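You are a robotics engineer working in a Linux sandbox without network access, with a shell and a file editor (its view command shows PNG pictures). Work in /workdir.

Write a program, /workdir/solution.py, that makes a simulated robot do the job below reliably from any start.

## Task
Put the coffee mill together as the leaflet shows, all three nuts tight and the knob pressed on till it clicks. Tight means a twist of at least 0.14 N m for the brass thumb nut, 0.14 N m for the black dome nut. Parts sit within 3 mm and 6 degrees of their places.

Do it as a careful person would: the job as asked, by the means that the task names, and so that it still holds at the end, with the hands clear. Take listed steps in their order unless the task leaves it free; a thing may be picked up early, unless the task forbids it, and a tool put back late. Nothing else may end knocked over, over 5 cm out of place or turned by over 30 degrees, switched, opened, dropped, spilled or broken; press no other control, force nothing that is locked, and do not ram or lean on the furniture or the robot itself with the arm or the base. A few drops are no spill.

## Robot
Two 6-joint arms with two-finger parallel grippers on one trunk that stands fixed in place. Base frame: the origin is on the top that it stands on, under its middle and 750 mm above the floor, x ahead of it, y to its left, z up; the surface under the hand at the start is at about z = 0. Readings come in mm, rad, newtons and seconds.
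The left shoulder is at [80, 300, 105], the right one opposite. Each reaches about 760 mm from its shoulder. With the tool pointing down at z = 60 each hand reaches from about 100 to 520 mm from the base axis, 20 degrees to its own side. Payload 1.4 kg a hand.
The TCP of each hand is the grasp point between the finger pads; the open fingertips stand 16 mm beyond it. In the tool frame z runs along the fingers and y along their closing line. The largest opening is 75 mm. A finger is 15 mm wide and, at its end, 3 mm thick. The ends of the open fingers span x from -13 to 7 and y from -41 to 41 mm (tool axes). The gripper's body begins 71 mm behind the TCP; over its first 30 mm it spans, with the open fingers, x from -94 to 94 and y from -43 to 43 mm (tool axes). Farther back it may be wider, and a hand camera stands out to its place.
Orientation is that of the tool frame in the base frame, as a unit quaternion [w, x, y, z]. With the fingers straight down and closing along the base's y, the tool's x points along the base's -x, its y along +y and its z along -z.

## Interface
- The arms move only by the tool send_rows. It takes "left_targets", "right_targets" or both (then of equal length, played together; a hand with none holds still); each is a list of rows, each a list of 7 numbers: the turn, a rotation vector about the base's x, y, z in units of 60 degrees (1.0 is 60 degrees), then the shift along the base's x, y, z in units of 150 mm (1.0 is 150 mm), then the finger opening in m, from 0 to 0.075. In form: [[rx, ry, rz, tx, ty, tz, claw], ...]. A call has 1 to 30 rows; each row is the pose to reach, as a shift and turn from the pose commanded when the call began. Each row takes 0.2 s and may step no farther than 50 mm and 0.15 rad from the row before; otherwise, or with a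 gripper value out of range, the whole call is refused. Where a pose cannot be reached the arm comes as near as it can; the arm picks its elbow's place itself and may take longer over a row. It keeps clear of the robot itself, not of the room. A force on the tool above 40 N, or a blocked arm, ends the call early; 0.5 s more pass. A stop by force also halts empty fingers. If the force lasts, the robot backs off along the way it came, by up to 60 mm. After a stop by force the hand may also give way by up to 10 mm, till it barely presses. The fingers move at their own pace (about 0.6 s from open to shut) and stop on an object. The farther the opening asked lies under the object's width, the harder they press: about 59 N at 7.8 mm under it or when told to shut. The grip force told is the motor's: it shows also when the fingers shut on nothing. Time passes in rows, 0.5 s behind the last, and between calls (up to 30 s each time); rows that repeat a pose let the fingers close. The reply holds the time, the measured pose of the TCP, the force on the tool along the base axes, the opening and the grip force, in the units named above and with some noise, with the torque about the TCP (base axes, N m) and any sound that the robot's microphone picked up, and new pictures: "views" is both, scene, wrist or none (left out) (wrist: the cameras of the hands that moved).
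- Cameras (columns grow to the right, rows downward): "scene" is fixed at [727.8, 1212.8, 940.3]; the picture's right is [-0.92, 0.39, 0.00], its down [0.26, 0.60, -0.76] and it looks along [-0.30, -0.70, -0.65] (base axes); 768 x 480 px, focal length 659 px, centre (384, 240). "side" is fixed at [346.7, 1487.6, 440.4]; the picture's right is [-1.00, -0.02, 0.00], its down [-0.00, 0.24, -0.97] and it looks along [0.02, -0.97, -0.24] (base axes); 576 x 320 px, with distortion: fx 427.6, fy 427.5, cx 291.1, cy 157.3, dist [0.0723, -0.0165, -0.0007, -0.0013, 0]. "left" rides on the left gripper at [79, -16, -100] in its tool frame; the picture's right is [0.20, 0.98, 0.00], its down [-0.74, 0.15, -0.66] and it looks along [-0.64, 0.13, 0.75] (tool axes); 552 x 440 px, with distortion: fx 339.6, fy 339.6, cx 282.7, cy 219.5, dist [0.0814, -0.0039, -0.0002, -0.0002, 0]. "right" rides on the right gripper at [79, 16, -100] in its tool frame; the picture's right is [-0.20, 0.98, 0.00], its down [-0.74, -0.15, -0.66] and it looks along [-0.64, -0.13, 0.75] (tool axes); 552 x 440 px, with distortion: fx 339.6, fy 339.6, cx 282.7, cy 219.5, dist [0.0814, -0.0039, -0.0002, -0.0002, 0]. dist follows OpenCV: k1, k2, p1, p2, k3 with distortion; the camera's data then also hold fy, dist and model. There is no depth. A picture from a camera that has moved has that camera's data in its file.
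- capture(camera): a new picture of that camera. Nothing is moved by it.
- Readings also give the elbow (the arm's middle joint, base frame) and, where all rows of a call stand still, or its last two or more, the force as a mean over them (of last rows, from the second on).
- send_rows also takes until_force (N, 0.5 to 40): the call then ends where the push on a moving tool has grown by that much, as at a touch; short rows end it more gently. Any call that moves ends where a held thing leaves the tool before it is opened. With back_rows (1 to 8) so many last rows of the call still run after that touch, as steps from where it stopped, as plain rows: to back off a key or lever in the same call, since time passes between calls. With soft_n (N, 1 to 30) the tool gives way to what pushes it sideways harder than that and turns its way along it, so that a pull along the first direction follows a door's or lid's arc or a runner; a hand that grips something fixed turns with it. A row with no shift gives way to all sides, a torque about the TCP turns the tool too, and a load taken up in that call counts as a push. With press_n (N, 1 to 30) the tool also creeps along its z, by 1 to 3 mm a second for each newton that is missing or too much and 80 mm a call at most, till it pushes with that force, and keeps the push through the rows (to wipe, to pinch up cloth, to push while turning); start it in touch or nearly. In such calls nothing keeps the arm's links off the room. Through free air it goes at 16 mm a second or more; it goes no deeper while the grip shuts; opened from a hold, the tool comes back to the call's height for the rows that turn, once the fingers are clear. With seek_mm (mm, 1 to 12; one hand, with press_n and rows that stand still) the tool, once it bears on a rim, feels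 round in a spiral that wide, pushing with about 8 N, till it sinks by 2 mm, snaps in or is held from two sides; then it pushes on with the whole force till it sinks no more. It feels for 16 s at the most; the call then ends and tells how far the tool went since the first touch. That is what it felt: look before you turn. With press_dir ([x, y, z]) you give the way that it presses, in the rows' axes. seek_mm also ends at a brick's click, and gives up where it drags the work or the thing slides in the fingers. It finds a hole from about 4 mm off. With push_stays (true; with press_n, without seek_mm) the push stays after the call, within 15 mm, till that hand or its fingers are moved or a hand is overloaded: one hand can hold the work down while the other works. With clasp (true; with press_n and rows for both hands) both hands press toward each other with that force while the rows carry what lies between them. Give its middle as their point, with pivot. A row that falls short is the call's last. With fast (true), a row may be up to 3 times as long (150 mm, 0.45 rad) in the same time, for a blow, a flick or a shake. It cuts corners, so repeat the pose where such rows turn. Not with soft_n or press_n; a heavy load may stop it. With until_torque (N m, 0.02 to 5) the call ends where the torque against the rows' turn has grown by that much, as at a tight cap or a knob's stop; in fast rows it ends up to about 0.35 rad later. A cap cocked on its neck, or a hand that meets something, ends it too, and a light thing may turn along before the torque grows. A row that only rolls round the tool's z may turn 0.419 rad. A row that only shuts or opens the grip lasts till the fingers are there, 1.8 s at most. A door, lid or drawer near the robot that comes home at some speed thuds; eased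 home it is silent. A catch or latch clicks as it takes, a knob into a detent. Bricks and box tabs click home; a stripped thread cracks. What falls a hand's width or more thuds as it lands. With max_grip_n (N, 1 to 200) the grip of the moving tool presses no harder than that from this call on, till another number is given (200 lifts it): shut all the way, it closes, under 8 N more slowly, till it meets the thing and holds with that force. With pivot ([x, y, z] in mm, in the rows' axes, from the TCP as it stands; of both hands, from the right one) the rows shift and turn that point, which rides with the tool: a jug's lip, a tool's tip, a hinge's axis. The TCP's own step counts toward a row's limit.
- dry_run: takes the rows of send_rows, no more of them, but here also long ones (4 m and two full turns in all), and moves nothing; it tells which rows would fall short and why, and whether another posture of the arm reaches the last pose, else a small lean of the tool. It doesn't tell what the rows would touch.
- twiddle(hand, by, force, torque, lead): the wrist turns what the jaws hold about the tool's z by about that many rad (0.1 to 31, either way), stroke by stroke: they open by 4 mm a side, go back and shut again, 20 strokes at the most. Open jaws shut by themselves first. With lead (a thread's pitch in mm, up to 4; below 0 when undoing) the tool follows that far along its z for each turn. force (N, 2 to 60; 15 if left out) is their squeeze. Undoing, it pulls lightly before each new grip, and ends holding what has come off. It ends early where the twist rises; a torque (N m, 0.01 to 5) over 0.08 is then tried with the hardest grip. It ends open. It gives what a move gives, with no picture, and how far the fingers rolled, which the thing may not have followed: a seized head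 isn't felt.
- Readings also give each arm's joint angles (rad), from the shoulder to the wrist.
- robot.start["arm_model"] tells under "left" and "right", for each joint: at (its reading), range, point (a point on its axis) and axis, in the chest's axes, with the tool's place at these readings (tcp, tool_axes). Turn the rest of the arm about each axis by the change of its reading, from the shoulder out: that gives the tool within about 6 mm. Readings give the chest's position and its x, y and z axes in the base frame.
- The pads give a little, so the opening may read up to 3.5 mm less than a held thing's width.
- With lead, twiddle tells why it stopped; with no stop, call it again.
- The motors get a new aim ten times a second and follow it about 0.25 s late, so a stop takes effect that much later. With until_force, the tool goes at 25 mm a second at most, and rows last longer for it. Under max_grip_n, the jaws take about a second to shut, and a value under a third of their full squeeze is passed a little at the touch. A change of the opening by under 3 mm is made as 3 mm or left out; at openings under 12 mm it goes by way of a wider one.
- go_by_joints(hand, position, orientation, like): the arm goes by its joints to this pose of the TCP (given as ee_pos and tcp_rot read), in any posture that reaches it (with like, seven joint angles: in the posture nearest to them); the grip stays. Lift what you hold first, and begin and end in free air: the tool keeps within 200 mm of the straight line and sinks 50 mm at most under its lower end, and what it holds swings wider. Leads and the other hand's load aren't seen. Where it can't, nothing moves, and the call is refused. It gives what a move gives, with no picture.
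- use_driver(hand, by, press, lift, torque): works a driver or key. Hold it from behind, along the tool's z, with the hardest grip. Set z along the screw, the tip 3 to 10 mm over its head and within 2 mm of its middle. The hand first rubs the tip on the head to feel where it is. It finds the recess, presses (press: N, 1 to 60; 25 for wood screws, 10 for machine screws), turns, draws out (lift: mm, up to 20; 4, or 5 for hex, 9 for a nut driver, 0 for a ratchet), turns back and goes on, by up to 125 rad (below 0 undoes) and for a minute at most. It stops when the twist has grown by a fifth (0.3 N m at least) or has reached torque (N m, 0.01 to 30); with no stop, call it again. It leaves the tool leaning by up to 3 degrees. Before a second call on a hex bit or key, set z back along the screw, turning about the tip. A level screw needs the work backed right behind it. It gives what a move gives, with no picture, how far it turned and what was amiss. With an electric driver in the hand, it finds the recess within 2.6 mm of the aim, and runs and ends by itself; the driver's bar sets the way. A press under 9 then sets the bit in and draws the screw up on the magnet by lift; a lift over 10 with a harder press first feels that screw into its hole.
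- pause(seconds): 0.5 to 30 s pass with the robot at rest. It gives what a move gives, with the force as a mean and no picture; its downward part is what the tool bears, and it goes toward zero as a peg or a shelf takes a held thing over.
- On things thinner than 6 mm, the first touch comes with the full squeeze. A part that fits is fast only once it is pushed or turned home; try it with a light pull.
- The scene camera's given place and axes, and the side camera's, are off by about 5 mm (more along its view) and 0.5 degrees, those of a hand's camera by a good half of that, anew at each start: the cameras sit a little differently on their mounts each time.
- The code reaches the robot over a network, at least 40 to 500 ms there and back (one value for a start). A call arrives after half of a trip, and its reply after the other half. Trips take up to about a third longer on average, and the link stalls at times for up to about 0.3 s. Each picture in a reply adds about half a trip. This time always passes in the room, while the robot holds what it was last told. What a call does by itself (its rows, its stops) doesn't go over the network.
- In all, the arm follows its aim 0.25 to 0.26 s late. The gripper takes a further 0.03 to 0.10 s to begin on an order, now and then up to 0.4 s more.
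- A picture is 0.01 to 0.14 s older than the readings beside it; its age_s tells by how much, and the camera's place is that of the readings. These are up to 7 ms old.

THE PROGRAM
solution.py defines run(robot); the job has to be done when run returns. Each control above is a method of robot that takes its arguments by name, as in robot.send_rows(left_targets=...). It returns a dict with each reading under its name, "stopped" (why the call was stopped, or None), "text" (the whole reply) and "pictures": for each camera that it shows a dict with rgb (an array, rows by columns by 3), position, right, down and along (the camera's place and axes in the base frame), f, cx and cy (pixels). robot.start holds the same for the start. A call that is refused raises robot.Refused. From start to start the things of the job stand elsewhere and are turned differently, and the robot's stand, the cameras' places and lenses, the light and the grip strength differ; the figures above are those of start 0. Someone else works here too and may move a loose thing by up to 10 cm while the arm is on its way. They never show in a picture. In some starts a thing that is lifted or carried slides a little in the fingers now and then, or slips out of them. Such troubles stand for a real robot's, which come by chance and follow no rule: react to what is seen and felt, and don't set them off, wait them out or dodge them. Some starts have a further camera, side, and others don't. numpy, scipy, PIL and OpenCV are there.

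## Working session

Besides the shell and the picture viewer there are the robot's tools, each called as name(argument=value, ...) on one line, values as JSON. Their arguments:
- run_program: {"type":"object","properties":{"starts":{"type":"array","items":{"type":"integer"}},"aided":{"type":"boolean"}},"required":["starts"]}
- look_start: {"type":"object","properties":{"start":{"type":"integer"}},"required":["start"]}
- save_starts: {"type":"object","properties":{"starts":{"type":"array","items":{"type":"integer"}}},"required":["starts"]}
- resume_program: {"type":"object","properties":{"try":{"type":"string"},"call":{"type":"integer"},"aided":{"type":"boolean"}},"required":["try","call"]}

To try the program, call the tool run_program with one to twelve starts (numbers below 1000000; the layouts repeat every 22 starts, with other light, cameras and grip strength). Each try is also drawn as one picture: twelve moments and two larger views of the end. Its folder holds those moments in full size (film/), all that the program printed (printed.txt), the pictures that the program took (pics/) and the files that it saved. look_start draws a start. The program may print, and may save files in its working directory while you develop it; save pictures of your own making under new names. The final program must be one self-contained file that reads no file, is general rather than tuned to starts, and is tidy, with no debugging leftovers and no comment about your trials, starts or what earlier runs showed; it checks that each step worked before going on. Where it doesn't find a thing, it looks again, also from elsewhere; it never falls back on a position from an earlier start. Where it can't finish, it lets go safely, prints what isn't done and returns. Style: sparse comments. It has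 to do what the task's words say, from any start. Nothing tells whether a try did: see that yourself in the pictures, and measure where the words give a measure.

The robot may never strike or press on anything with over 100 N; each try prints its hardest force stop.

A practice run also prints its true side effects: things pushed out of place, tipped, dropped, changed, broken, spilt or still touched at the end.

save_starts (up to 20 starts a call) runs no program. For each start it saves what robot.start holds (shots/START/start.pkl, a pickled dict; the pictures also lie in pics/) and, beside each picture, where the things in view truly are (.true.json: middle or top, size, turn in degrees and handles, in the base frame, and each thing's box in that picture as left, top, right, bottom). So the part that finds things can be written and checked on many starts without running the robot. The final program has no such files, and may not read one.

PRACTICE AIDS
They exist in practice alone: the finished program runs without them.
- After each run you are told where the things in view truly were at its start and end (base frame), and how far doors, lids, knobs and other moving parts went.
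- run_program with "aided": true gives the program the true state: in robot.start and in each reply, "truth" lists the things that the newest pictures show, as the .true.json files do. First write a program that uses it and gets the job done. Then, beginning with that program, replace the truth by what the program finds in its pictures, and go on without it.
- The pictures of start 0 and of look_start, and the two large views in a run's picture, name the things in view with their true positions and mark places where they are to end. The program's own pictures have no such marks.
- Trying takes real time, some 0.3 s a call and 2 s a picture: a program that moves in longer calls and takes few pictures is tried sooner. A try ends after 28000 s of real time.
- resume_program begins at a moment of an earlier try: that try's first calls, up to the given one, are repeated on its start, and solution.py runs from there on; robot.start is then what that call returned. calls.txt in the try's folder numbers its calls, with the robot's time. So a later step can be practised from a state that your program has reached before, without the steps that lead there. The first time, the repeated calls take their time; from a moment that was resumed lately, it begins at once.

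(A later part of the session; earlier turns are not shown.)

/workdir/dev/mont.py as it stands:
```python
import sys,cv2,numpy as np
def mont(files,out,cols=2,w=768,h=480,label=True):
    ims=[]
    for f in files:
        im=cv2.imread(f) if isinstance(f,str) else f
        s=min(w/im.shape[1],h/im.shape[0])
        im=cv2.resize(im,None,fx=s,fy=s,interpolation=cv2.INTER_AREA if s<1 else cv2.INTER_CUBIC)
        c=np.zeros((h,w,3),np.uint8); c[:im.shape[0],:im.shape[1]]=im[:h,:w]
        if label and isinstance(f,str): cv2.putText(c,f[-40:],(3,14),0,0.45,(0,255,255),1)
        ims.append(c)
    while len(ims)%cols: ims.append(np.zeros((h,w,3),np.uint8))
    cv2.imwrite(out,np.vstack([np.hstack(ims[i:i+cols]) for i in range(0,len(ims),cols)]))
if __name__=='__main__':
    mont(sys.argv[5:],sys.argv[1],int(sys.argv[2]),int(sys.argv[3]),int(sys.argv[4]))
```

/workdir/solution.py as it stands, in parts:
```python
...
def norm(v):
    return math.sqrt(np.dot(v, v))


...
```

run_program(starts=[374,375,377,378,380,381,382,383,384,385,392,393])

```text
start 374: the program ran to its end; ended at 1508 s after 698 calls; force stops 0; side effects: none; picture: runs/059_start374/film.png
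truly, at the start (base frame, mm): coffee mill body middle [452.0, 196.0, 47.0], turned -42.0 degrees; grounds drawer middle [291.0, 322.0, 21.0], turned -68.0 degrees; ring burr middle [15.0, 135.0, 11.0], turned 83.0 degrees; burr spindle middle [188.0, 161.0, 63.0], turned -154.0 degrees; copper hopper middle [549.0, 561.0, 23.0], turned 9.0 degrees; hopper lid middle [96.0, -66.0, 7.0], turned -33.0 degrees; grind wheel middle [256.0, -2.0, 5.0], turned 45.0 degrees; steel crank middle [309.0, 98.0, 12.0], turned 171.0 degrees; brass thumb nut middle [690.0, 477.0, 8.0], turned -57.0 degrees; brass thumb nut middle [535.0, 265.0, 8.0], turned 50.0 degrees; black dome nut middle [209.0, 67.0, 10.0], turned 104.0 degrees; crank knob middle [470.0, 364.0, 13.0], turned 75.0 degrees; spindle block middle [188.0, 161.0, 7.0], turned -154.0 degrees; leaflet middle [609.0, 32.0, 133.0], turned -130.0 degrees
truly, at the end (base frame, mm): coffee mill body middle [452.0, 195.0, 47.0], turned -42.0 degrees; grounds drawer middle [433.0, 175.0, 31.0], turned -42.0 degrees; ring burr middle [451.0, 195.0, 73.0], turned 138.0 degrees; burr spindle middle [452.0, 194.0, 111.0], turned 32.0 degrees; copper hopper middle [451.0, 195.0, 99.0], turned -41.0 degrees; hopper lid middle [451.0, 194.0, 129.0], turned 36.0 degrees; grind wheel middle [452.0, 194.0, 141.0], turned 78.0 degrees; steel crank middle [482.0, 166.0, 158.0], turned -43.0 degrees; brass thumb nut middle [524.0, 199.0, 89.0], turned -112.0 degrees; brass thumb nut middle [380.0, 190.0, 89.0], turned -171.0 degrees; black dome nut middle [452.0, 194.0, 164.0], turned 165.0 degrees; crank knob middle [515.0, 136.0, 173.0], turned -98.0 degrees
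The mill is put together.

start 375: the program ran to its end; ended at 3327 s after 1699 calls; force stops 0; side effects: none; picture: runs/059_start375/film.png
truly, at the start (base frame, mm): coffee mill body middle [243.0, 432.0, 47.0], turned -3.0 degrees; grounds drawer middle [64.0, 498.0, 21.0], turned 1.0 degrees; ring burr middle [326.0, 173.0, 11.0], turned 57.0 degrees; burr spindle middle [168.0, 219.0, 63.0], turned -69.0 degrees; copper hopper middle [34.0, 725.0, 23.0], turned 26.0 degrees; hopper lid middle [203.0, 11.0, 7.0], turned 39.0 degrees; grind wheel middle [253.0, 176.0, 5.0], turned 79.0 degrees; steel crank middle [341.0, 24.0, 12.0], turned -138.0 degrees; brass thumb nut middle [441.0, 448.0, 8.0], turned 102.0 degrees; brass thumb nut middle [210.0, 611.0, 8.0], turned -29.0 degrees; black dome nut middle [151.0, 313.0, 10.0], turned -52.0 degrees; crank knob middle [331.0, 619.0, 13.0], turned 138.0 degrees; ring shelf middle [341.0, -270.0, 6.0], turned -90.0 degrees; wooden pillar middle [228.0, -280.0, 60.0], turned -90.0 degrees; wooden pillar middle [228.0, -330.0, 60.0], turned -90.0 degrees; wooden pillar middle [228.0, -380.0, 60.0], turned -90.0 degrees
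truly, at the end (base frame, mm): coffee mill body middle [345.0, 307.0, 47.0], turned -180.0 degrees; grounds drawer middle [344.0, 335.0, 31.0], turned -180.0 degrees; ring burr middle [344.0, 308.0, 73.0], turned -180.0 degrees; burr spindle middle [344.0, 308.0, 111.0], turned -104.0 degrees; copper hopper middle [345.0, 308.0, 99.0], turned 0.0 degrees; hopper lid middle [344.0, 308.0, 129.0], turned 96.0 degrees; grind wheel middle [344.0, 308.0, 141.0], turned 104.0 degrees; steel crank middle [302.0, 308.0, 158.0], turned -179.0 degrees; brass thumb nut middle [294.0, 257.0, 89.0], turned 110.0 degrees; brass thumb nut middle [396.0, 359.0, 89.0], turned -88.0 degrees; black dome nut middle [343.0, 309.0, 164.0], turned 65.0 degrees; crank knob middle [258.0, 307.0, 173.0], turned -160.0 degrees; wooden pillar middle [228.0, -380.0, 60.0], turned -90.0 degrees; valve needle middle [202.0, -428.0, 62.0], turned -90.0 degrees; wooden pillar middle [176.0, -380.0, 60.0], turned -90.0 degrees; wooden pillar middle [228.0, -330.0, 60.0], turned -90.0 degrees
the dome could not be taken
the dome could not be taken
the dome could not be taken
the dome could not be taken
the dome could not be taken
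The mill is put together.

start 377: the program ran to its end; ended at 1616 s after 708 calls; force stops 0; side effects: none; picture: runs/059_start377/film.png
truly, at the start (base frame, mm): coffee mill body middle [282.0, 364.0, 47.0], turned -11.0 degrees; grounds drawer middle [365.0, 145.0, 21.0], turned 54.0 degrees; ring burr middle [201.0, 138.0, 11.0], turned -145.0 degrees; burr spindle middle [115.0, 86.0, 63.0], turned -163.0 degrees; copper hopper middle [411.0, 560.0, 23.0], turned 111.0 degrees; hopper lid middle [-94.0, 75.0, 7.0], turned 134.0 degrees; grind wheel middle [311.0, 24.0, 5.0], turned -104.0 degrees; steel crank middle [242.0, -61.0, 12.0], turned -135.0 degrees; brass thumb nut middle [454.0, 394.0, 8.0], turned 147.0 degrees; brass thumb nut middle [226.0, 228.0, 8.0], turned -44.0 degrees; black dome nut middle [37.0, 132.0, 10.0], turned 118.0 degrees; crank knob middle [593.0, 490.0, 13.0], turned -92.0 degrees; leaflet middle [458.0, -35.0, 133.0], turned -136.0 degrees; spindle block middle [115.0, 86.0, 7.0], turned -163.0 degrees
truly, at the end (base frame, mm): coffee mill body middle [336.0, 326.0, 47.0], turned 15.0 degrees; grounds drawer middle [343.0, 298.0, 31.0], turned 15.0 degrees; ring burr middle [337.0, 325.0, 73.0], turned -165.0 degrees; burr spindle middle [337.0, 324.0, 111.0], turned -90.0 degrees; copper hopper middle [336.0, 324.0, 99.0], turned 15.0 degrees; hopper lid middle [337.0, 324.0, 129.0], turned -124.0 degrees; grind wheel middle [337.0, 324.0, 141.0], turned -40.0 degrees; steel crank middle [377.0, 334.0, 158.0], turned 15.0 degrees; brass thumb nut middle [300.0, 262.0, 89.0], turned -149.0 degrees; brass thumb nut middle [372.0, 387.0, 89.0], turned 37.0 degrees; black dome nut middle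 [338.0, 324.0, 164.0], turned 21.0 degrees; crank knob middle [420.0, 346.0, 173.0], turned 157.0 degrees
The mill is put together.

start 378: the program ran to its end; ended at 1515 s after 656 calls; force stops 0; side effects: none; picture: runs/059_start378/film.png
truly, at the start (base frame, mm): coffee mill body middle [224.0, 349.0, 47.0], turned -79.0 degrees; grounds drawer middle [164.0, 546.0, 21.0], turned 91.0 degrees; ring burr middle [-6.0, 101.0, 11.0], turned -131.0 degrees; burr spindle middle [144.0, 178.0, 63.0], turned -94.0 degrees; copper hopper middle [241.0, 719.0, 23.0], turned 14.0 degrees; hopper lid middle [362.0, 5.0, 7.0], turned -62.0 degrees; grind wheel middle [384.0, 114.0, 5.0], turned 79.0 degrees; steel crank middle [237.0, 106.0, 12.0], turned -178.0 degrees; brass thumb nut middle [360.0, 541.0, 8.0], turned -50.0 degrees; brass thumb nut middle [439.0, 595.0, 8.0], turned -44.0 degrees; black dome nut middle [359.0, 242.0, 10.0], turned 169.0 degrees; crank knob middle [474.0, 520.0, 13.0], turned 11.0 degrees; ring shelf middle [341.0, -320.0, 6.0], turned -90.0 degrees; leaflet middle [549.0, 258.0, 133.0], turned -95.0 degrees; wooden pillar middle [228.0, -330.0, 60.0], turned -90.0 degrees; wooden pillar middle [228.0, -380.0, 60.0], turned -90.0 degrees
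truly, at the end (base frame, mm): coffee mill body middle [304.0, 357.0, 47.0], turned -15.0 degrees; grounds drawer middle [296.0, 330.0, 31.0], turned -15.0 degrees; ring burr middle [303.0, 356.0, 73.0], turned -15.0 degrees; burr spindle middle [304.0, 356.0, 111.0], turned 149.0 degrees; copper hopper middle [303.0, 355.0, 99.0], turned -15.0 degrees; hopper lid middle [304.0, 355.0, 129.0], turned -2.0 degrees; grind wheel middle [304.0, 355.0, 141.0], turned 125.0 degrees; steel crank middle [344.0, 344.0, 158.0], turned -16.0 degrees; brass thumb nut middle [366.0, 392.0, 89.0], turned -82.0 degrees; brass thumb nut middle [241.0, 320.0, 89.0], turned -67.0 degrees; black dome nut middle [305.0, 355.0, 164.0], turned 134.0 degrees; crank knob middle [386.0, 332.0, 173.0], turned -158.0 degrees; wooden pillar middle [228.0, -380.0, 60.0], turned -90.0 degrees; wooden pillar middle [228.0, -330.0, 60.0], turned -90.0 degrees; wooden pillar middle [176.0, -380.0, 60.0], turned -90.0 degrees; wooden pillar middle [176.0, -430.0, 60.0], turned -90.0 degrees
The mill is put together.

start 380: the program ran to its end; ended at 1872 s after 898 calls; force stops 0; side effects: none; picture: runs/059_start380/film.png
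truly, at the start (base frame, mm): coffee mill body middle [130.0, 463.0, 47.0], turned 163.0 degrees; grounds drawer middle [326.0, 480.0, 21.0], turned 71.0 degrees; ring burr middle [292.0, 323.0, 11.0], turned 72.0 degrees; burr spindle middle [192.0, 116.0, 63.0], turned -67.0 degrees; copper hopper middle [257.0, 734.0, 23.0], turned 16.0 degrees; hopper lid middle [325.0, 229.0, 7.0], turned -89.0 degrees; grind wheel middle [383.0, -94.0, 5.0], turned 22.0 degrees; steel crank middle [179.0, 236.0, 12.0], turned -47.0 degrees; brass thumb nut middle [49.0, 641.0, 8.0], turned -70.0 degrees; brass thumb nut middle [506.0, 647.0, 8.0], turned 123.0 degrees; black dome nut middle [130.0, -11.0, 10.0], turned -80.0 degrees; crank knob middle [416.0, 610.0, 13.0], turned 178.0 degrees; ring shelf middle [341.0, -370.0, 6.0], turned -90.0 degrees; leaflet middle [527.0, 165.0, 133.0], turned -89.0 degrees; wooden pillar middle [228.0, -380.0, 60.0], turned -90.0 degrees; wooden pillar middle [228.0, -430.0, 60.0], turned -90.0 degrees
truly, at the end (base frame, mm): coffee mill body middle [297.0, 23.0, 47.0], turned -45.0 degrees; grounds drawer middle [277.0, 4.0, 31.0], turned -45.0 degrees; ring burr middle [296.0, 22.0, 73.0], turned -45.0 degrees; burr spindle middle [297.0, 21.0, 111.0], turned 121.0 degrees; copper hopper middle [296.0, 21.0, 99.0], turned -45.0 degrees; hopper lid middle [297.0, 21.0, 129.0], turned -120.0 degrees; grind wheel middle [297.0, 21.0, 141.0], turned -18.0 degrees; steel crank middle [327.0, -8.0, 157.0], turned -44.0 degrees; brass thumb nut middle [225.0, 22.0, 89.0], turned 174.0 degrees; brass thumb nut middle [369.0, 22.0, 89.0], turned -25.0 degrees; black dome nut middle [298.0, 20.0, 164.0], turned -42.0 degrees; crank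 knob middle [359.0, -39.0, 173.0], turned 159.0 degrees; wooden pillar middle [228.0, -430.0, 60.0], turned -90.0 degrees; wooden pillar middle [228.0, -380.0, 60.0], turned -90.0 degrees; wooden pillar middle [176.0, -430.0, 60.0], turned -90.0 degrees; wooden pillar middle [176.0, -380.0, 60.0], turned -90.0 degrees
the left hand is held up
the crank slipped out of the fingers
The mill is put together.

start 381: the program ran to its end; ended at 1634 s after 677 calls; force stops 0; side effects: none; picture: runs/059_start381/film.png
truly, at the start (base frame, mm): coffee mill body middle [295.0, 343.0, 47.0], turned 75.0 degrees; grounds drawer middle [126.0, 547.0, 21.0], turned -57.0 degrees; ring burr middle [307.0, 132.0, 11.0], turned -87.0 degrees; burr spindle middle [130.0, 155.0, 63.0], turned -102.0 degrees; copper hopper middle [95.0, 775.0, 23.0], turned 45.0 degrees; hopper lid middle [198.0, -95.0, 7.0], turned -35.0 degrees; grind wheel middle [168.0, 31.0, 5.0], turned 66.0 degrees; steel crank middle [369.0, 10.0, 12.0], turned -161.0 degrees; brass thumb nut middle [343.0, 512.0, 8.0], turned -96.0 degrees; brass thumb nut middle [297.0, 560.0, 8.0], turned -168.0 degrees; crank knob middle [303.0, 789.0, 13.0], turned 74.0 degrees; leaflet middle [523.0, 281.0, 133.0], turned -94.0 degrees; ring shelf middle [341.0, -370.0, 6.0], turned -90.0 degrees; wooden pillar middle [228.0, -380.0, 60.0], turned -90.0 degrees; wooden pillar middle [228.0, -430.0, 60.0], turned -90.0 degrees; ring shelf middle [218.0, -265.0, 6.0], turned -90.0 degrees
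truly, at the end (base frame, mm): coffee mill body middle [324.0, 275.0, 47.0], turned 180.0 degrees; grounds drawer middle [323.0, 303.0, 31.0], turned 180.0 degrees; ring burr middle [324.0, 277.0, 73.0], turned 0.0 degrees; copper hopper middle [323.0, 276.0, 99.0], turned -1.0 degrees; hopper lid middle [323.0, 276.0, 129.0], turned 31.0 degrees; grind wheel middle [323.0, 276.0, 141.0], turned 120.0 degrees; steel crank middle [281.0, 277.0, 158.0], turned 180.0 degrees; brass thumb nut middle [272.0, 225.0, 89.0], turned -115.0 degrees; brass thumb nut middle [375.0, 327.0, 89.0], turned 141.0 degrees; black dome nut middle [322.0, 276.0, 165.0], turned -42.0 degrees; crank knob middle [237.0, 277.0, 173.0], turned 89.0 degrees; wooden pillar middle [228.0, -380.0, 60.0], turned -90.0 degrees; wooden pillar middle [228.0, -430.0, 60.0], turned -90.0 degrees; wooden pillar middle [176.0, -380.0, 60.0], turned -90.0 degrees; wooden pillar middle [176.0, -430.0, 60.0], turned -90.0 degrees; wooden pillar middle [228.0, -480.0, 60.0], turned -90.0 degrees
The mill is put together.

start 382: the program ran to its end; ended at 1520 s after 763 calls; force stops 0; side effects: none; picture: runs/059_start382/film.png
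truly, at the start (base frame, mm): coffee mill body middle [216.0, 375.0, 47.0], turned 149.0 degrees; grounds drawer middle [398.0, 208.0, 21.0], turned -157.0 degrees; ring burr middle [70.0, 98.0, 11.0], turned 117.0 degrees; burr spindle middle [152.0, 168.0, 63.0], turned -129.0 degrees; copper hopper middle [535.0, 612.0, 23.0], turned 119.0 degrees; hopper lid middle [16.0, -121.0, 7.0], turned -40.0 degrees; grind wheel middle [101.0, 24.0, 5.0], turned -16.0 degrees; steel crank middle [264.0, -48.0, 12.0], turned 177.0 degrees; brass thumb nut middle [701.0, 292.0, 8.0], turned 179.0 degrees; brass thumb nut middle [554.0, 421.0, 8.0], turned 96.0 degrees; black dome nut middle [148.0, -16.0, 10.0], turned -89.0 degrees; crank knob middle [448.0, 416.0, 13.0], turned -93.0 degrees; spindle block middle [152.0, 168.0, 7.0], turned -129.0 degrees; leaflet middle [530.0, -30.0, 133.0], turned -131.0 degrees; ring shelf middle [-92.0, -361.0, 6.0], turned -135.0 degrees
truly, at the end (base frame, mm): coffee mill body middle [264.0, 90.0, 47.0], turned 135.0 degrees; grounds drawer middle [283.0, 110.0, 31.0], turned 135.0 degrees; ring burr middle [265.0, 90.0, 73.0], turned 136.0 degrees; burr spindle middle [264.0, 91.0, 111.0], turned -149.0 degrees; copper hopper middle [265.0, 91.0, 99.0], turned -45.0 degrees; hopper lid middle [264.0, 91.0, 129.0], turned 46.0 degrees; grind wheel middle [264.0, 91.0, 141.0], turned 47.0 degrees; steel crank middle [234.0, 120.0, 157.0], turned 136.0 degrees; brass thumb nut middle [193.0, 90.0, 89.0], turned 153.0 degrees; brass thumb nut middle [337.0, 91.0, 89.0], turned 51.0 degrees; black dome nut middle [263.0, 92.0, 164.0], turned 133.0 degrees; crank knob middle [202.0, 151.0, 173.0], turned 130.0 degrees
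The mill is put together.

start 383: the program ran to its end; ended at 1819 s after 756 calls; force stops 0; side effects: none; picture: runs/059_start383/film.png
truly, at the start (base frame, mm): coffee mill body middle [290.0, 23.0, 47.0], turned 57.0 degrees; grounds drawer middle [405.0, 376.0, 21.0], turned -166.0 degrees; ring burr middle [230.0, 186.0, 11.0], turned -118.0 degrees; burr spindle middle [165.0, 109.0, 63.0], turned -138.0 degrees; copper hopper middle [520.0, 554.0, 23.0], turned 97.0 degrees; hopper lid middle [123.0, -113.0, 7.0], turned -47.0 degrees; grind wheel middle [378.0, 223.0, 5.0], turned 121.0 degrees; steel crank middle [88.0, 153.0, 12.0], turned -128.0 degrees; brass thumb nut middle [775.0, 386.0, 8.0], turned -32.0 degrees; brass thumb nut middle [606.0, 255.0, 8.0], turned 168.0 degrees; black dome nut middle [103.0, 7.0, 10.0], turned -29.0 degrees; crank knob middle [580.0, 354.0, 13.0], turned -41.0 degrees; spindle block middle [165.0, 109.0, 7.0], turned -138.0 degrees; leaflet middle [554.0, -21.0, 133.0], turned -131.0 degrees
truly, at the end (base frame, mm): coffee mill body middle [295.0, 13.0, 47.0], turned 135.0 degrees; grounds drawer middle [315.0, 33.0, 31.0], turned 135.0 degrees; burr spindle middle [296.0, 14.0, 111.0], turned 30.0 degrees; copper hopper middle [296.0, 14.0, 99.0], turned -45.0 degrees; hopper lid middle [296.0, 14.0, 129.0], turned -4.0 degrees; grind wheel middle [296.0, 14.0, 141.0], turned 86.0 degrees; steel crank middle [266.0, 44.0, 158.0], turned 135.0 degrees; brass thumb nut middle [368.0, 14.0, 89.0], turned -28.0 degrees; brass thumb nut middle [224.0, 13.0, 89.0], turned 137.0 degrees; black dome nut middle [295.0, 15.0, 164.0], turned 4.0 degrees; crank knob middle [235.0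, 75.0, 173.0], turned -1.0 degrees
the fingers have lost the nut 2
The mill is put together.

start 384: the program ran to its end; ended at 2143 s after 911 calls; force stops 0; side effects: none; picture: runs/059_start384/film.png
truly, at the start (base frame, mm): coffee mill body middle [387.0, 111.0, 47.0], turned -130.0 degrees; grounds drawer middle [319.0, 387.0, 21.0], turned -17.0 degrees; ring burr middle [285.0, 17.0, 11.0], turned 50.0 degrees; burr spindle middle [151.0, 80.0, 63.0], turned -120.0 degrees; copper hopper middle [485.0, 572.0, 23.0], turned -174.0 degrees; hopper lid middle [112.0, -145.0, 7.0], turned 75.0 degrees; grind wheel middle [92.0, -5.0, 5.0], turned 137.0 degrees; steel crank middle [280.0, 209.0, 12.0], turned -131.0 degrees; brass thumb nut middle [511.0, 424.0, 8.0], turned 83.0 degrees; brass thumb nut middle [708.0, 454.0, 8.0], turned 92.0 degrees; black dome nut middle [-77.0, -48.0, 10.0], turned 24.0 degrees; crank knob middle [511.0, 248.0, 13.0], turned 113.0 degrees; spindle block middle [151.0, 80.0, 7.0], turned -120.0 degrees; leaflet middle [558.0, -34.0, 133.0], turned -132.0 degrees; ring shelf middle [-92.0, -361.0, 6.0], turned -135.0 degrees; ring shelf middle [-104.0, -200.0, 6.0], turned -135.0 degrees
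truly, at the end (base frame, mm): coffee mill body middle [387.0, 111.0, 47.0], turned -130.0 degrees; grounds drawer middle [366.0, 129.0, 31.0], turned -130.0 degrees; ring burr middle [386.0, 112.0, 73.0], turned 50.0 degrees; burr spindle middle [386.0, 111.0, 111.0], turned -46.0 degrees; copper hopper middle [387.0, 111.0, 99.0], turned -130.0 degrees; hopper lid middle [386.0, 111.0, 129.0], turned 138.0 degrees; grind wheel middle [386.0, 111.0, 141.0], turned -155.0 degrees; steel crank middle [360.0, 78.0, 158.0], turned -128.0 degrees; brass thumb nut middle [393.0, 40.0, 89.0], turned -13.0 degrees; brass thumb nut middle [379.0, 184.0, 89.0], turned -10.0 degrees; black dome nut middle [385.0, 110.0, 165.0], turned -37.0 degrees; crank knob middle [333.0, 43.0, 173.0], turned 119.0 degrees
The mill is put together.

start 385: the program ran to its end; ended at 1513 s after 750 calls; force stops 0; side effects: none; picture: runs/059_start385/film.png
truly, at the start (base frame, mm): coffee mill body middle [225.0, 406.0, 47.0], turned 158.0 degrees; grounds drawer middle [280.0, 586.0, 21.0], turned 89.0 degrees; ring burr middle [304.0, 54.0, 11.0], turned 105.0 degrees; burr spindle middle [263.0, 193.0, 63.0], turned -121.0 degrees; copper hopper middle [68.0, 748.0, 23.0], turned 117.0 degrees; grind wheel middle [80.0, 472.0, 5.0], turned -178.0 degrees; steel crank middle [370.0, 376.0, 12.0], turned -106.0 degrees; brass thumb nut middle [260.0, 717.0, 8.0], turned 145.0 degrees; brass thumb nut middle [405.0, 570.0, 8.0], turned 129.0 degrees; black dome nut middle [411.0, 129.0, 10.0], turned -140.0 degrees; crank knob middle [334.0, 792.0, 13.0], turned -171.0 degrees; ring shelf middle [341.0, -270.0, 6.0], turned -90.0 degrees; leaflet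 middle [561.0, 344.0, 133.0], turned -92.0 degrees; wooden pillar middle [228.0, -280.0, 60.0], turned -90.0 degrees; wooden pillar middle [228.0, -330.0, 60.0], turned -90.0 degrees; wooden pillar middle [228.0, -380.0, 60.0], turned -90.0 degrees
truly, at the end (base frame, mm): coffee mill body middle [169.0, 71.0, 47.0], turned -1.0 degrees; grounds drawer middle [168.0, 43.0, 31.0], turned -1.0 degrees; ring burr middle [168.0, 70.0, 73.0], turned 179.0 degrees; burr spindle middle [169.0, 69.0, 111.0], turned 75.0 degrees; copper hopper middle [168.0, 69.0, 99.0], turned -1.0 degrees; hopper lid middle [169.0, 69.0, 129.0], turned 82.0 degrees; grind wheel middle [169.0, 69.0, 141.0], turned 17.0 degrees; steel crank middle [211.0, 69.0, 158.0], turned 0.0 degrees; brass thumb nut middle [117.0, 20.0, 89.0], turned -27.0 degrees; brass thumb nut middle [221.0, 120.0, 89.0], turned 87.0 degrees; black dome nut middle [170.0, 69.0, 164.0], turned -78.0 degrees; crank knob middle [255.0, 69.0, 173.0], turned -173.0 degrees; wooden pillar middle [228.0, -380.0, 60.0], turned -90.0 degrees; wooden pillar middle [176.0, -380.0, 60.0], turned -90.0 degrees; wooden pillar middle [228.0, -330.0, 60.0], turned -90.0 degrees; wooden pillar middle [176.0, -330.0, 60.0], turned -90.0 degrees
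the fingers have lost the dome
The mill is put together.

start 392: the program ran to its end; ended at 1960 s after 940 calls; force stops 0; side effects: none; picture: runs/059_start392/film.png
truly, at the start (base frame, mm): coffee mill body middle [132.0, 522.0, 47.0], turned -161.0 degrees; grounds drawer middle [184.0, 702.0, 21.0], turned -81.0 degrees; ring burr middle [281.0, 521.0, 11.0], turned -158.0 degrees; burr spindle middle [260.0, 303.0, 63.0], turned -72.0 degrees; copper hopper middle [69.0, 902.0, 23.0], turned -37.0 degrees; hopper lid middle [401.0, 232.0, 7.0], turned -59.0 degrees; grind wheel middle [130.0, 60.0, 5.0], turned 107.0 degrees; steel crank middle [365.0, 50.0, 12.0], turned 161.0 degrees; brass thumb nut middle [355.0, 563.0, 8.0], turned -143.0 degrees; brass thumb nut middle [305.0, 738.0, 8.0], turned 41.0 degrees; black dome nut middle [290.0, 207.0, 10.0], turned -149.0 degrees; crank knob middle [362.0, 708.0, 13.0], turned 29.0 degrees; spindle block middle [260.0, 303.0, 7.0], turned -72.0 degrees; wooden pillar middle [228.0, -280.0, 60.0], turned -90.0 degrees; ring shelf middle [341.0, -170.0, 6.0], turned -90.0 degrees; wooden pillar middle [228.0, -230.0, 60.0], turned -90.0 degrees
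truly, at the end (base frame, mm): coffee mill body middle [259.0, 92.0, 47.0], turned 90.0 degrees; grounds drawer middle [287.0, 91.0, 31.0], turned 90.0 degrees; ring burr middle [259.0, 92.0, 73.0], turned 90.0 degrees; burr spindle middle [260.0, 92.0, 111.0], turned -104.0 degrees; copper hopper middle [260.0, 92.0, 99.0], turned 90.0 degrees; hopper lid middle [259.0, 93.0, 129.0], turned -92.0 degrees; grind wheel middle [259.0, 93.0, 141.0], turned 97.0 degrees; steel crank middle [259.0, 134.0, 158.0], turned 91.0 degrees; brass thumb nut middle [209.0, 143.0, 89.0], turned 116.0 degrees; brass thumb nut middle [311.0, 41.0, 89.0], turned -76.0 degrees; black dome nut middle [260.0, 94.0, 164.0], turned 89.0 degrees; crank knob middle [259.0, 179.0, 173.0], turned 9.0 degrees; wooden pillar middle [228.0, -280.0, 60.0], turned -90.0 degrees; wooden pillar middle [176.0, -280.0, 60.0], turned -90.0 degrees; wooden pillar middle [228.0, -230.0, 60.0], turned -90.0 degrees; wooden pillar middle [176.0, -230.0, 60.0], turned -90.0 degrees
the crank slipped out of the fingers
The mill is put together.

start 393: the program ran to its end; ended at 1978 s after 822 calls; force stops 0; side effects: none; picture: runs/059_start393/film.png
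truly, at the start (base frame, mm): coffee mill body middle [360.0, 249.0, 47.0], turned -149.0 degrees; grounds drawer middle [362.0, 473.0, 21.0], turned -48.0 degrees; ring burr middle [140.0, 53.0, 11.0], turned 121.0 degrees; burr spindle middle [268.0, 92.0, 63.0], turned -171.0 degrees; copper hopper middle [687.0, 371.0, 23.0], turned 24.0 degrees; hopper lid middle [141.0, -99.0, 7.0], turned -148.0 degrees; grind wheel middle [81.0, 102.0, 5.0], turned -17.0 degrees; steel crank middle [169.0, 343.0, 12.0], turned 176.0 degrees; brass thumb nut middle [544.0, 531.0, 8.0], turned -171.0 degrees; brass thumb nut middle [561.0, 330.0, 8.0], turned -29.0 degrees; black dome nut middle [-34.0, 125.0, 10.0], turned -109.0 degrees; crank knob middle [797.0, 528.0, 13.0], turned -25.0 degrees; leaflet middle [513.0, 63.0, 133.0], turned -140.0 degrees; spindle block middle [268.0, 92.0, 7.0], turned -171.0 degrees
truly, at the end (base frame, mm): coffee mill body middle [361.0, 249.0, 47.0], turned -150.0 degrees; grounds drawer middle [346.0, 273.0, 31.0], turned -150.0 degrees; ring burr middle [360.0, 250.0, 73.0], turned -149.0 degrees; burr spindle middle [360.0, 250.0, 111.0], turned -73.0 degrees; copper hopper middle [360.0, 250.0, 99.0], turned 30.0 degrees; hopper lid middle [360.0, 250.0, 129.0], turned -75.0 degrees; grind wheel middle [360.0, 249.0, 141.0], turned 32.0 degrees; steel crank middle [324.0, 228.0, 158.0], turned -148.0 degrees; brass thumb nut middle [378.0, 320.0, 89.0], turned -146.0 degrees; brass thumb nut middle [342.0, 180.0, 89.0], turned -124.0 degrees; black dome nut middle [359.0, 249.0, 164.0], turned -116.0 degrees; crank knob middle [287.0, 204.0, 173.0], turned 133.0 degrees
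the crank cannot be brought to its place
The mill is put together.
```

```bash
cd /workdir; cmp solution.py /tmp/final_059.py && echo "solution.py is the file that ran"; cat > dev/chk59.py <<'E'
import numpy as np
# body, drawer, ring, spindle, hopper, lid, wheel, crank, nut, nut, dome, knob
D={374:[(452,195,47,-42),(433,175,31,-42),(451,195,73,138),(452,194,111),(451,195,99,-41),(451,194,129),(452,194,141),(482,166,158,-43),(524,199,89),(380,190,89),(452,194,164),(515,136,173)],
375:[(345,307,47,-180),(344,335,31,-180),(344,308,73,-180),(344,308,111),(345,308,99,0),(344,308,129),(344,308,141),(302,308,158,-179),(294,257,89),(396,359,89),(343,309,164),(258,307,173)],
377:[(336,326,47,15),(343,298,31,15),(337,325,73,-165),(337,324,111),(336,324,99,15),(337,324,129),(337,324,141),(377,334,158,15),(300,262,89),(372,387,89),(338,324,164),(420,346,173)],
378:[(304,357,47,-15),(296,330,31,-15),(303,356,73,-15),(304,356,111),(303,355,99,-15),(304,355,129),(304,355,141),(344,344,158,-16),(366,392,89),(241,320,89),(305,355,164),(386,332,173)],
380:[(297,23,47,-45),(277,4,31,-45),(296,22,73,-45),(297,21,111),(296,21,99,-45),(297,21,129),(297,21,141),(327,-8,157,-44),(225,22,89),(369,22,89),(298,20,164),(359,-39,173)],
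381:[(324,275,47,180),(323,303,31,180),(324,277,73,0),None,(323,276,99,-1),(323,276,129),(323,276,141),(281,277,158,180),(272,225,89),(375,327,89),(322,276,165),(237,277,173)],
382:[(264,90,47,135),(283,110,31,135),(265,90,73,136),(264,91,111),(265,91,99,-45),(264,91,129),(264,91,141),(234,120,157,136),(193,90,89),(337,91,89),(263,92,164),(202,151,173)],
383:[(295,13,47,135),(315,33,31,135),None,(296,14,111),(296,14,99,-45),(296,14,129),(296,14,141),(266,44,158,135),(368,14,89),(224,13,89),(295,15,164),(235,75,173)],
384:[(387,111,47,-130),(366,129,31,-130),(386,112,73,50),(386,111,111),(387,111,99,-130),(386,111,129),(386,111,141),(360,78,158,-128),(393,40,89),(379,184,89),(385,110,165),(333,43,173)],
385:[(169,71,47,-1),(168,43,31,-1),(168,70,73,179),(169,69,111),(168,69,99,-1),(169,69,129),(169,69,141),(211,69,158,0),(117,20,89),(221,120,89),(170,69,164),(255,69,173)],
392:[(259,92,47,90),(287,91,31,90),(259,92,73,90),(260,92,111),(260,92,99,90),(259,93,129),(259,93,141),(259,134,158,91),(209,143,89),(311,41,89),(260,94,164),(259,179,173)],
393:[(361,249,47,-150),(346,273,31,-150),(360,250,73,-149),(360,250,111),(360,250,99,30),(360,250,129),(360,249,141),(324,228,158,-148),(378,320,89),(342,180,89),(359,249,164),(287,204,173)]}
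N='drawer ring spindle hopper lid wheel crank nutA nutB dome knob'.split()
R={n:[] for n in N};Y=[]
for s,v in D.items():
    b=v[0];a=np.radians(b[3]);M=np.array([[np.cos(a),np.sin(a)],[-np.sin(a),np.cos(a)]])
    for n,p in zip(N,v[1:]):
        if p is None: continue
        r=np.r_[M@(np.array(p[:2])-b[:2]),p[2]]
        if n.startswith('nut'): n='nutA' if r[0]>0 else 'nutB'
        R[n].append(r)
        if len(p)>3: Y.append(abs((p[3]-b[3]+90)%180-90))
for n in N:
    r=np.array(R[n]);m=r.mean(0);print(f'{n:8s} mean in body frame',m.round(1),'max spread',np.linalg.norm(r-m,axis=1).max().round(1))
print('worst yaw',max(Y))
E
python dev/chk59.py; grep -n "^CRANK\|CRANK,\|STUD" src/25_parts.py | head -3
for s in 374 375 377 378 380 381 382 383 384 385 392 393; do echo -n "$s clicks: $(grep -ci click runs/059_start$s/calls.txt) thuds: $(grep -ci thud runs/059_start$s/calls.txt) cracks: $(grep -ci crack runs/059_start$s/calls.txt); "; done; echo; tail -3 runs/059_start374/calls.txt | cut -c1-200
cd dev; python - <<'E'
import cv2,glob
from mont import mont
ims=[]
for s in (374,375,377,378,380,381,382,383,384,385,392,393):
    f=sorted(glob.glob(f'/workdir/runs/059_start{s}/film/*'))
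    im=cv2.imread(f[-1]);cv2.putText(im,str(s),(10,40),0,1.3,(0,255,255),3);ims.append(im)
print(f)
mont(ims,'/workdir/view/a.png',3,560,380)
E
```

```text
solution.py is the file that ran
drawer   mean in body frame [ -0.1 -28.   31. ] max spread 1.1
ring     mean in body frame [-0.1 -1.1 73. ] max spread 1.1
spindle  mean in body frame [  0.5  -1.2 111. ] max spread 1.0
hopper   mean in body frame [-0.1 -1.3 99. ] max spread 1.3
lid      mean in body frame [  0.6  -1.3 129. ] max spread 1.3
wheel    mean in body frame [  0.7  -1.1 141. ] max spread 1.2
crank    mean in body frame [ 42.4  -1.1 157.8] max spread 2.0
nutA     mean in body frame [50.9 50.1 89. ] max spread 1.1
nutB     mean in body frame [-50.8 -52.2  89. ] max spread 1.0
dome     mean in body frame [  1.7  -1.4 164.2] max spread 1.2
knob     mean in body frame [ 86.6  -0.5 173. ] max spread 2.8
worst yaw 2
3:STUD = 51.3
4:STUD_TOP = 93.0
10:CRANK = 85.0
374 clicks: 0 thuds: 0 cracks: 0; 375 clicks: 0 thuds: 0 cracks: 0; 377 clicks: 0 thuds: 0 cracks: 0; 378 clicks: 0 thuds: 0 cracks: 0; 380 clicks: 0 thuds: 0 cracks: 0; 381 clicks: 0 thuds: 0 cracks: 0; 382 clicks: 0 thuds: 0 cracks: 0; 383 clicks: 0 thuds: 0 cracks: 0; 384 clicks: 0 thuds: 0 cracks: 0; 385 clicks: 0 thuds: 0 cracks: 0; 392 clicks: 0 thuds: 0 cracks: 0; 393 clicks: 0 thuds: 0 cracks: 0; 
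696 1500.9 s go_by_joints
697 1506.0 s send_rows
698 1507.5 s send_rows
['/workdir/runs/059_start393/film/00_0s.png', '/workdir/runs/059_start393/film/01_47s.png', '/workdir/runs/059_start393/film/02_155s.png', '/workdir/runs/059_start393/film/03_222s.png', '/workdir/runs/059_start393/film/04_316s.png', '/workdir/runs/059_start393/film/05_491s.png', '/workdir/runs/059_start393/film/06_684s.png', '/workdir/runs/059_start393/film/07_1053s.png', '/workdir/runs/059_start393/film/08_1238s.png', '/workdir/runs/059_start393/film/09_1448s.png', '/workdir/runs/059_start393/film/10_1783s.png', '/workdir/runs/059_start393/film/11_1978s.png']
```

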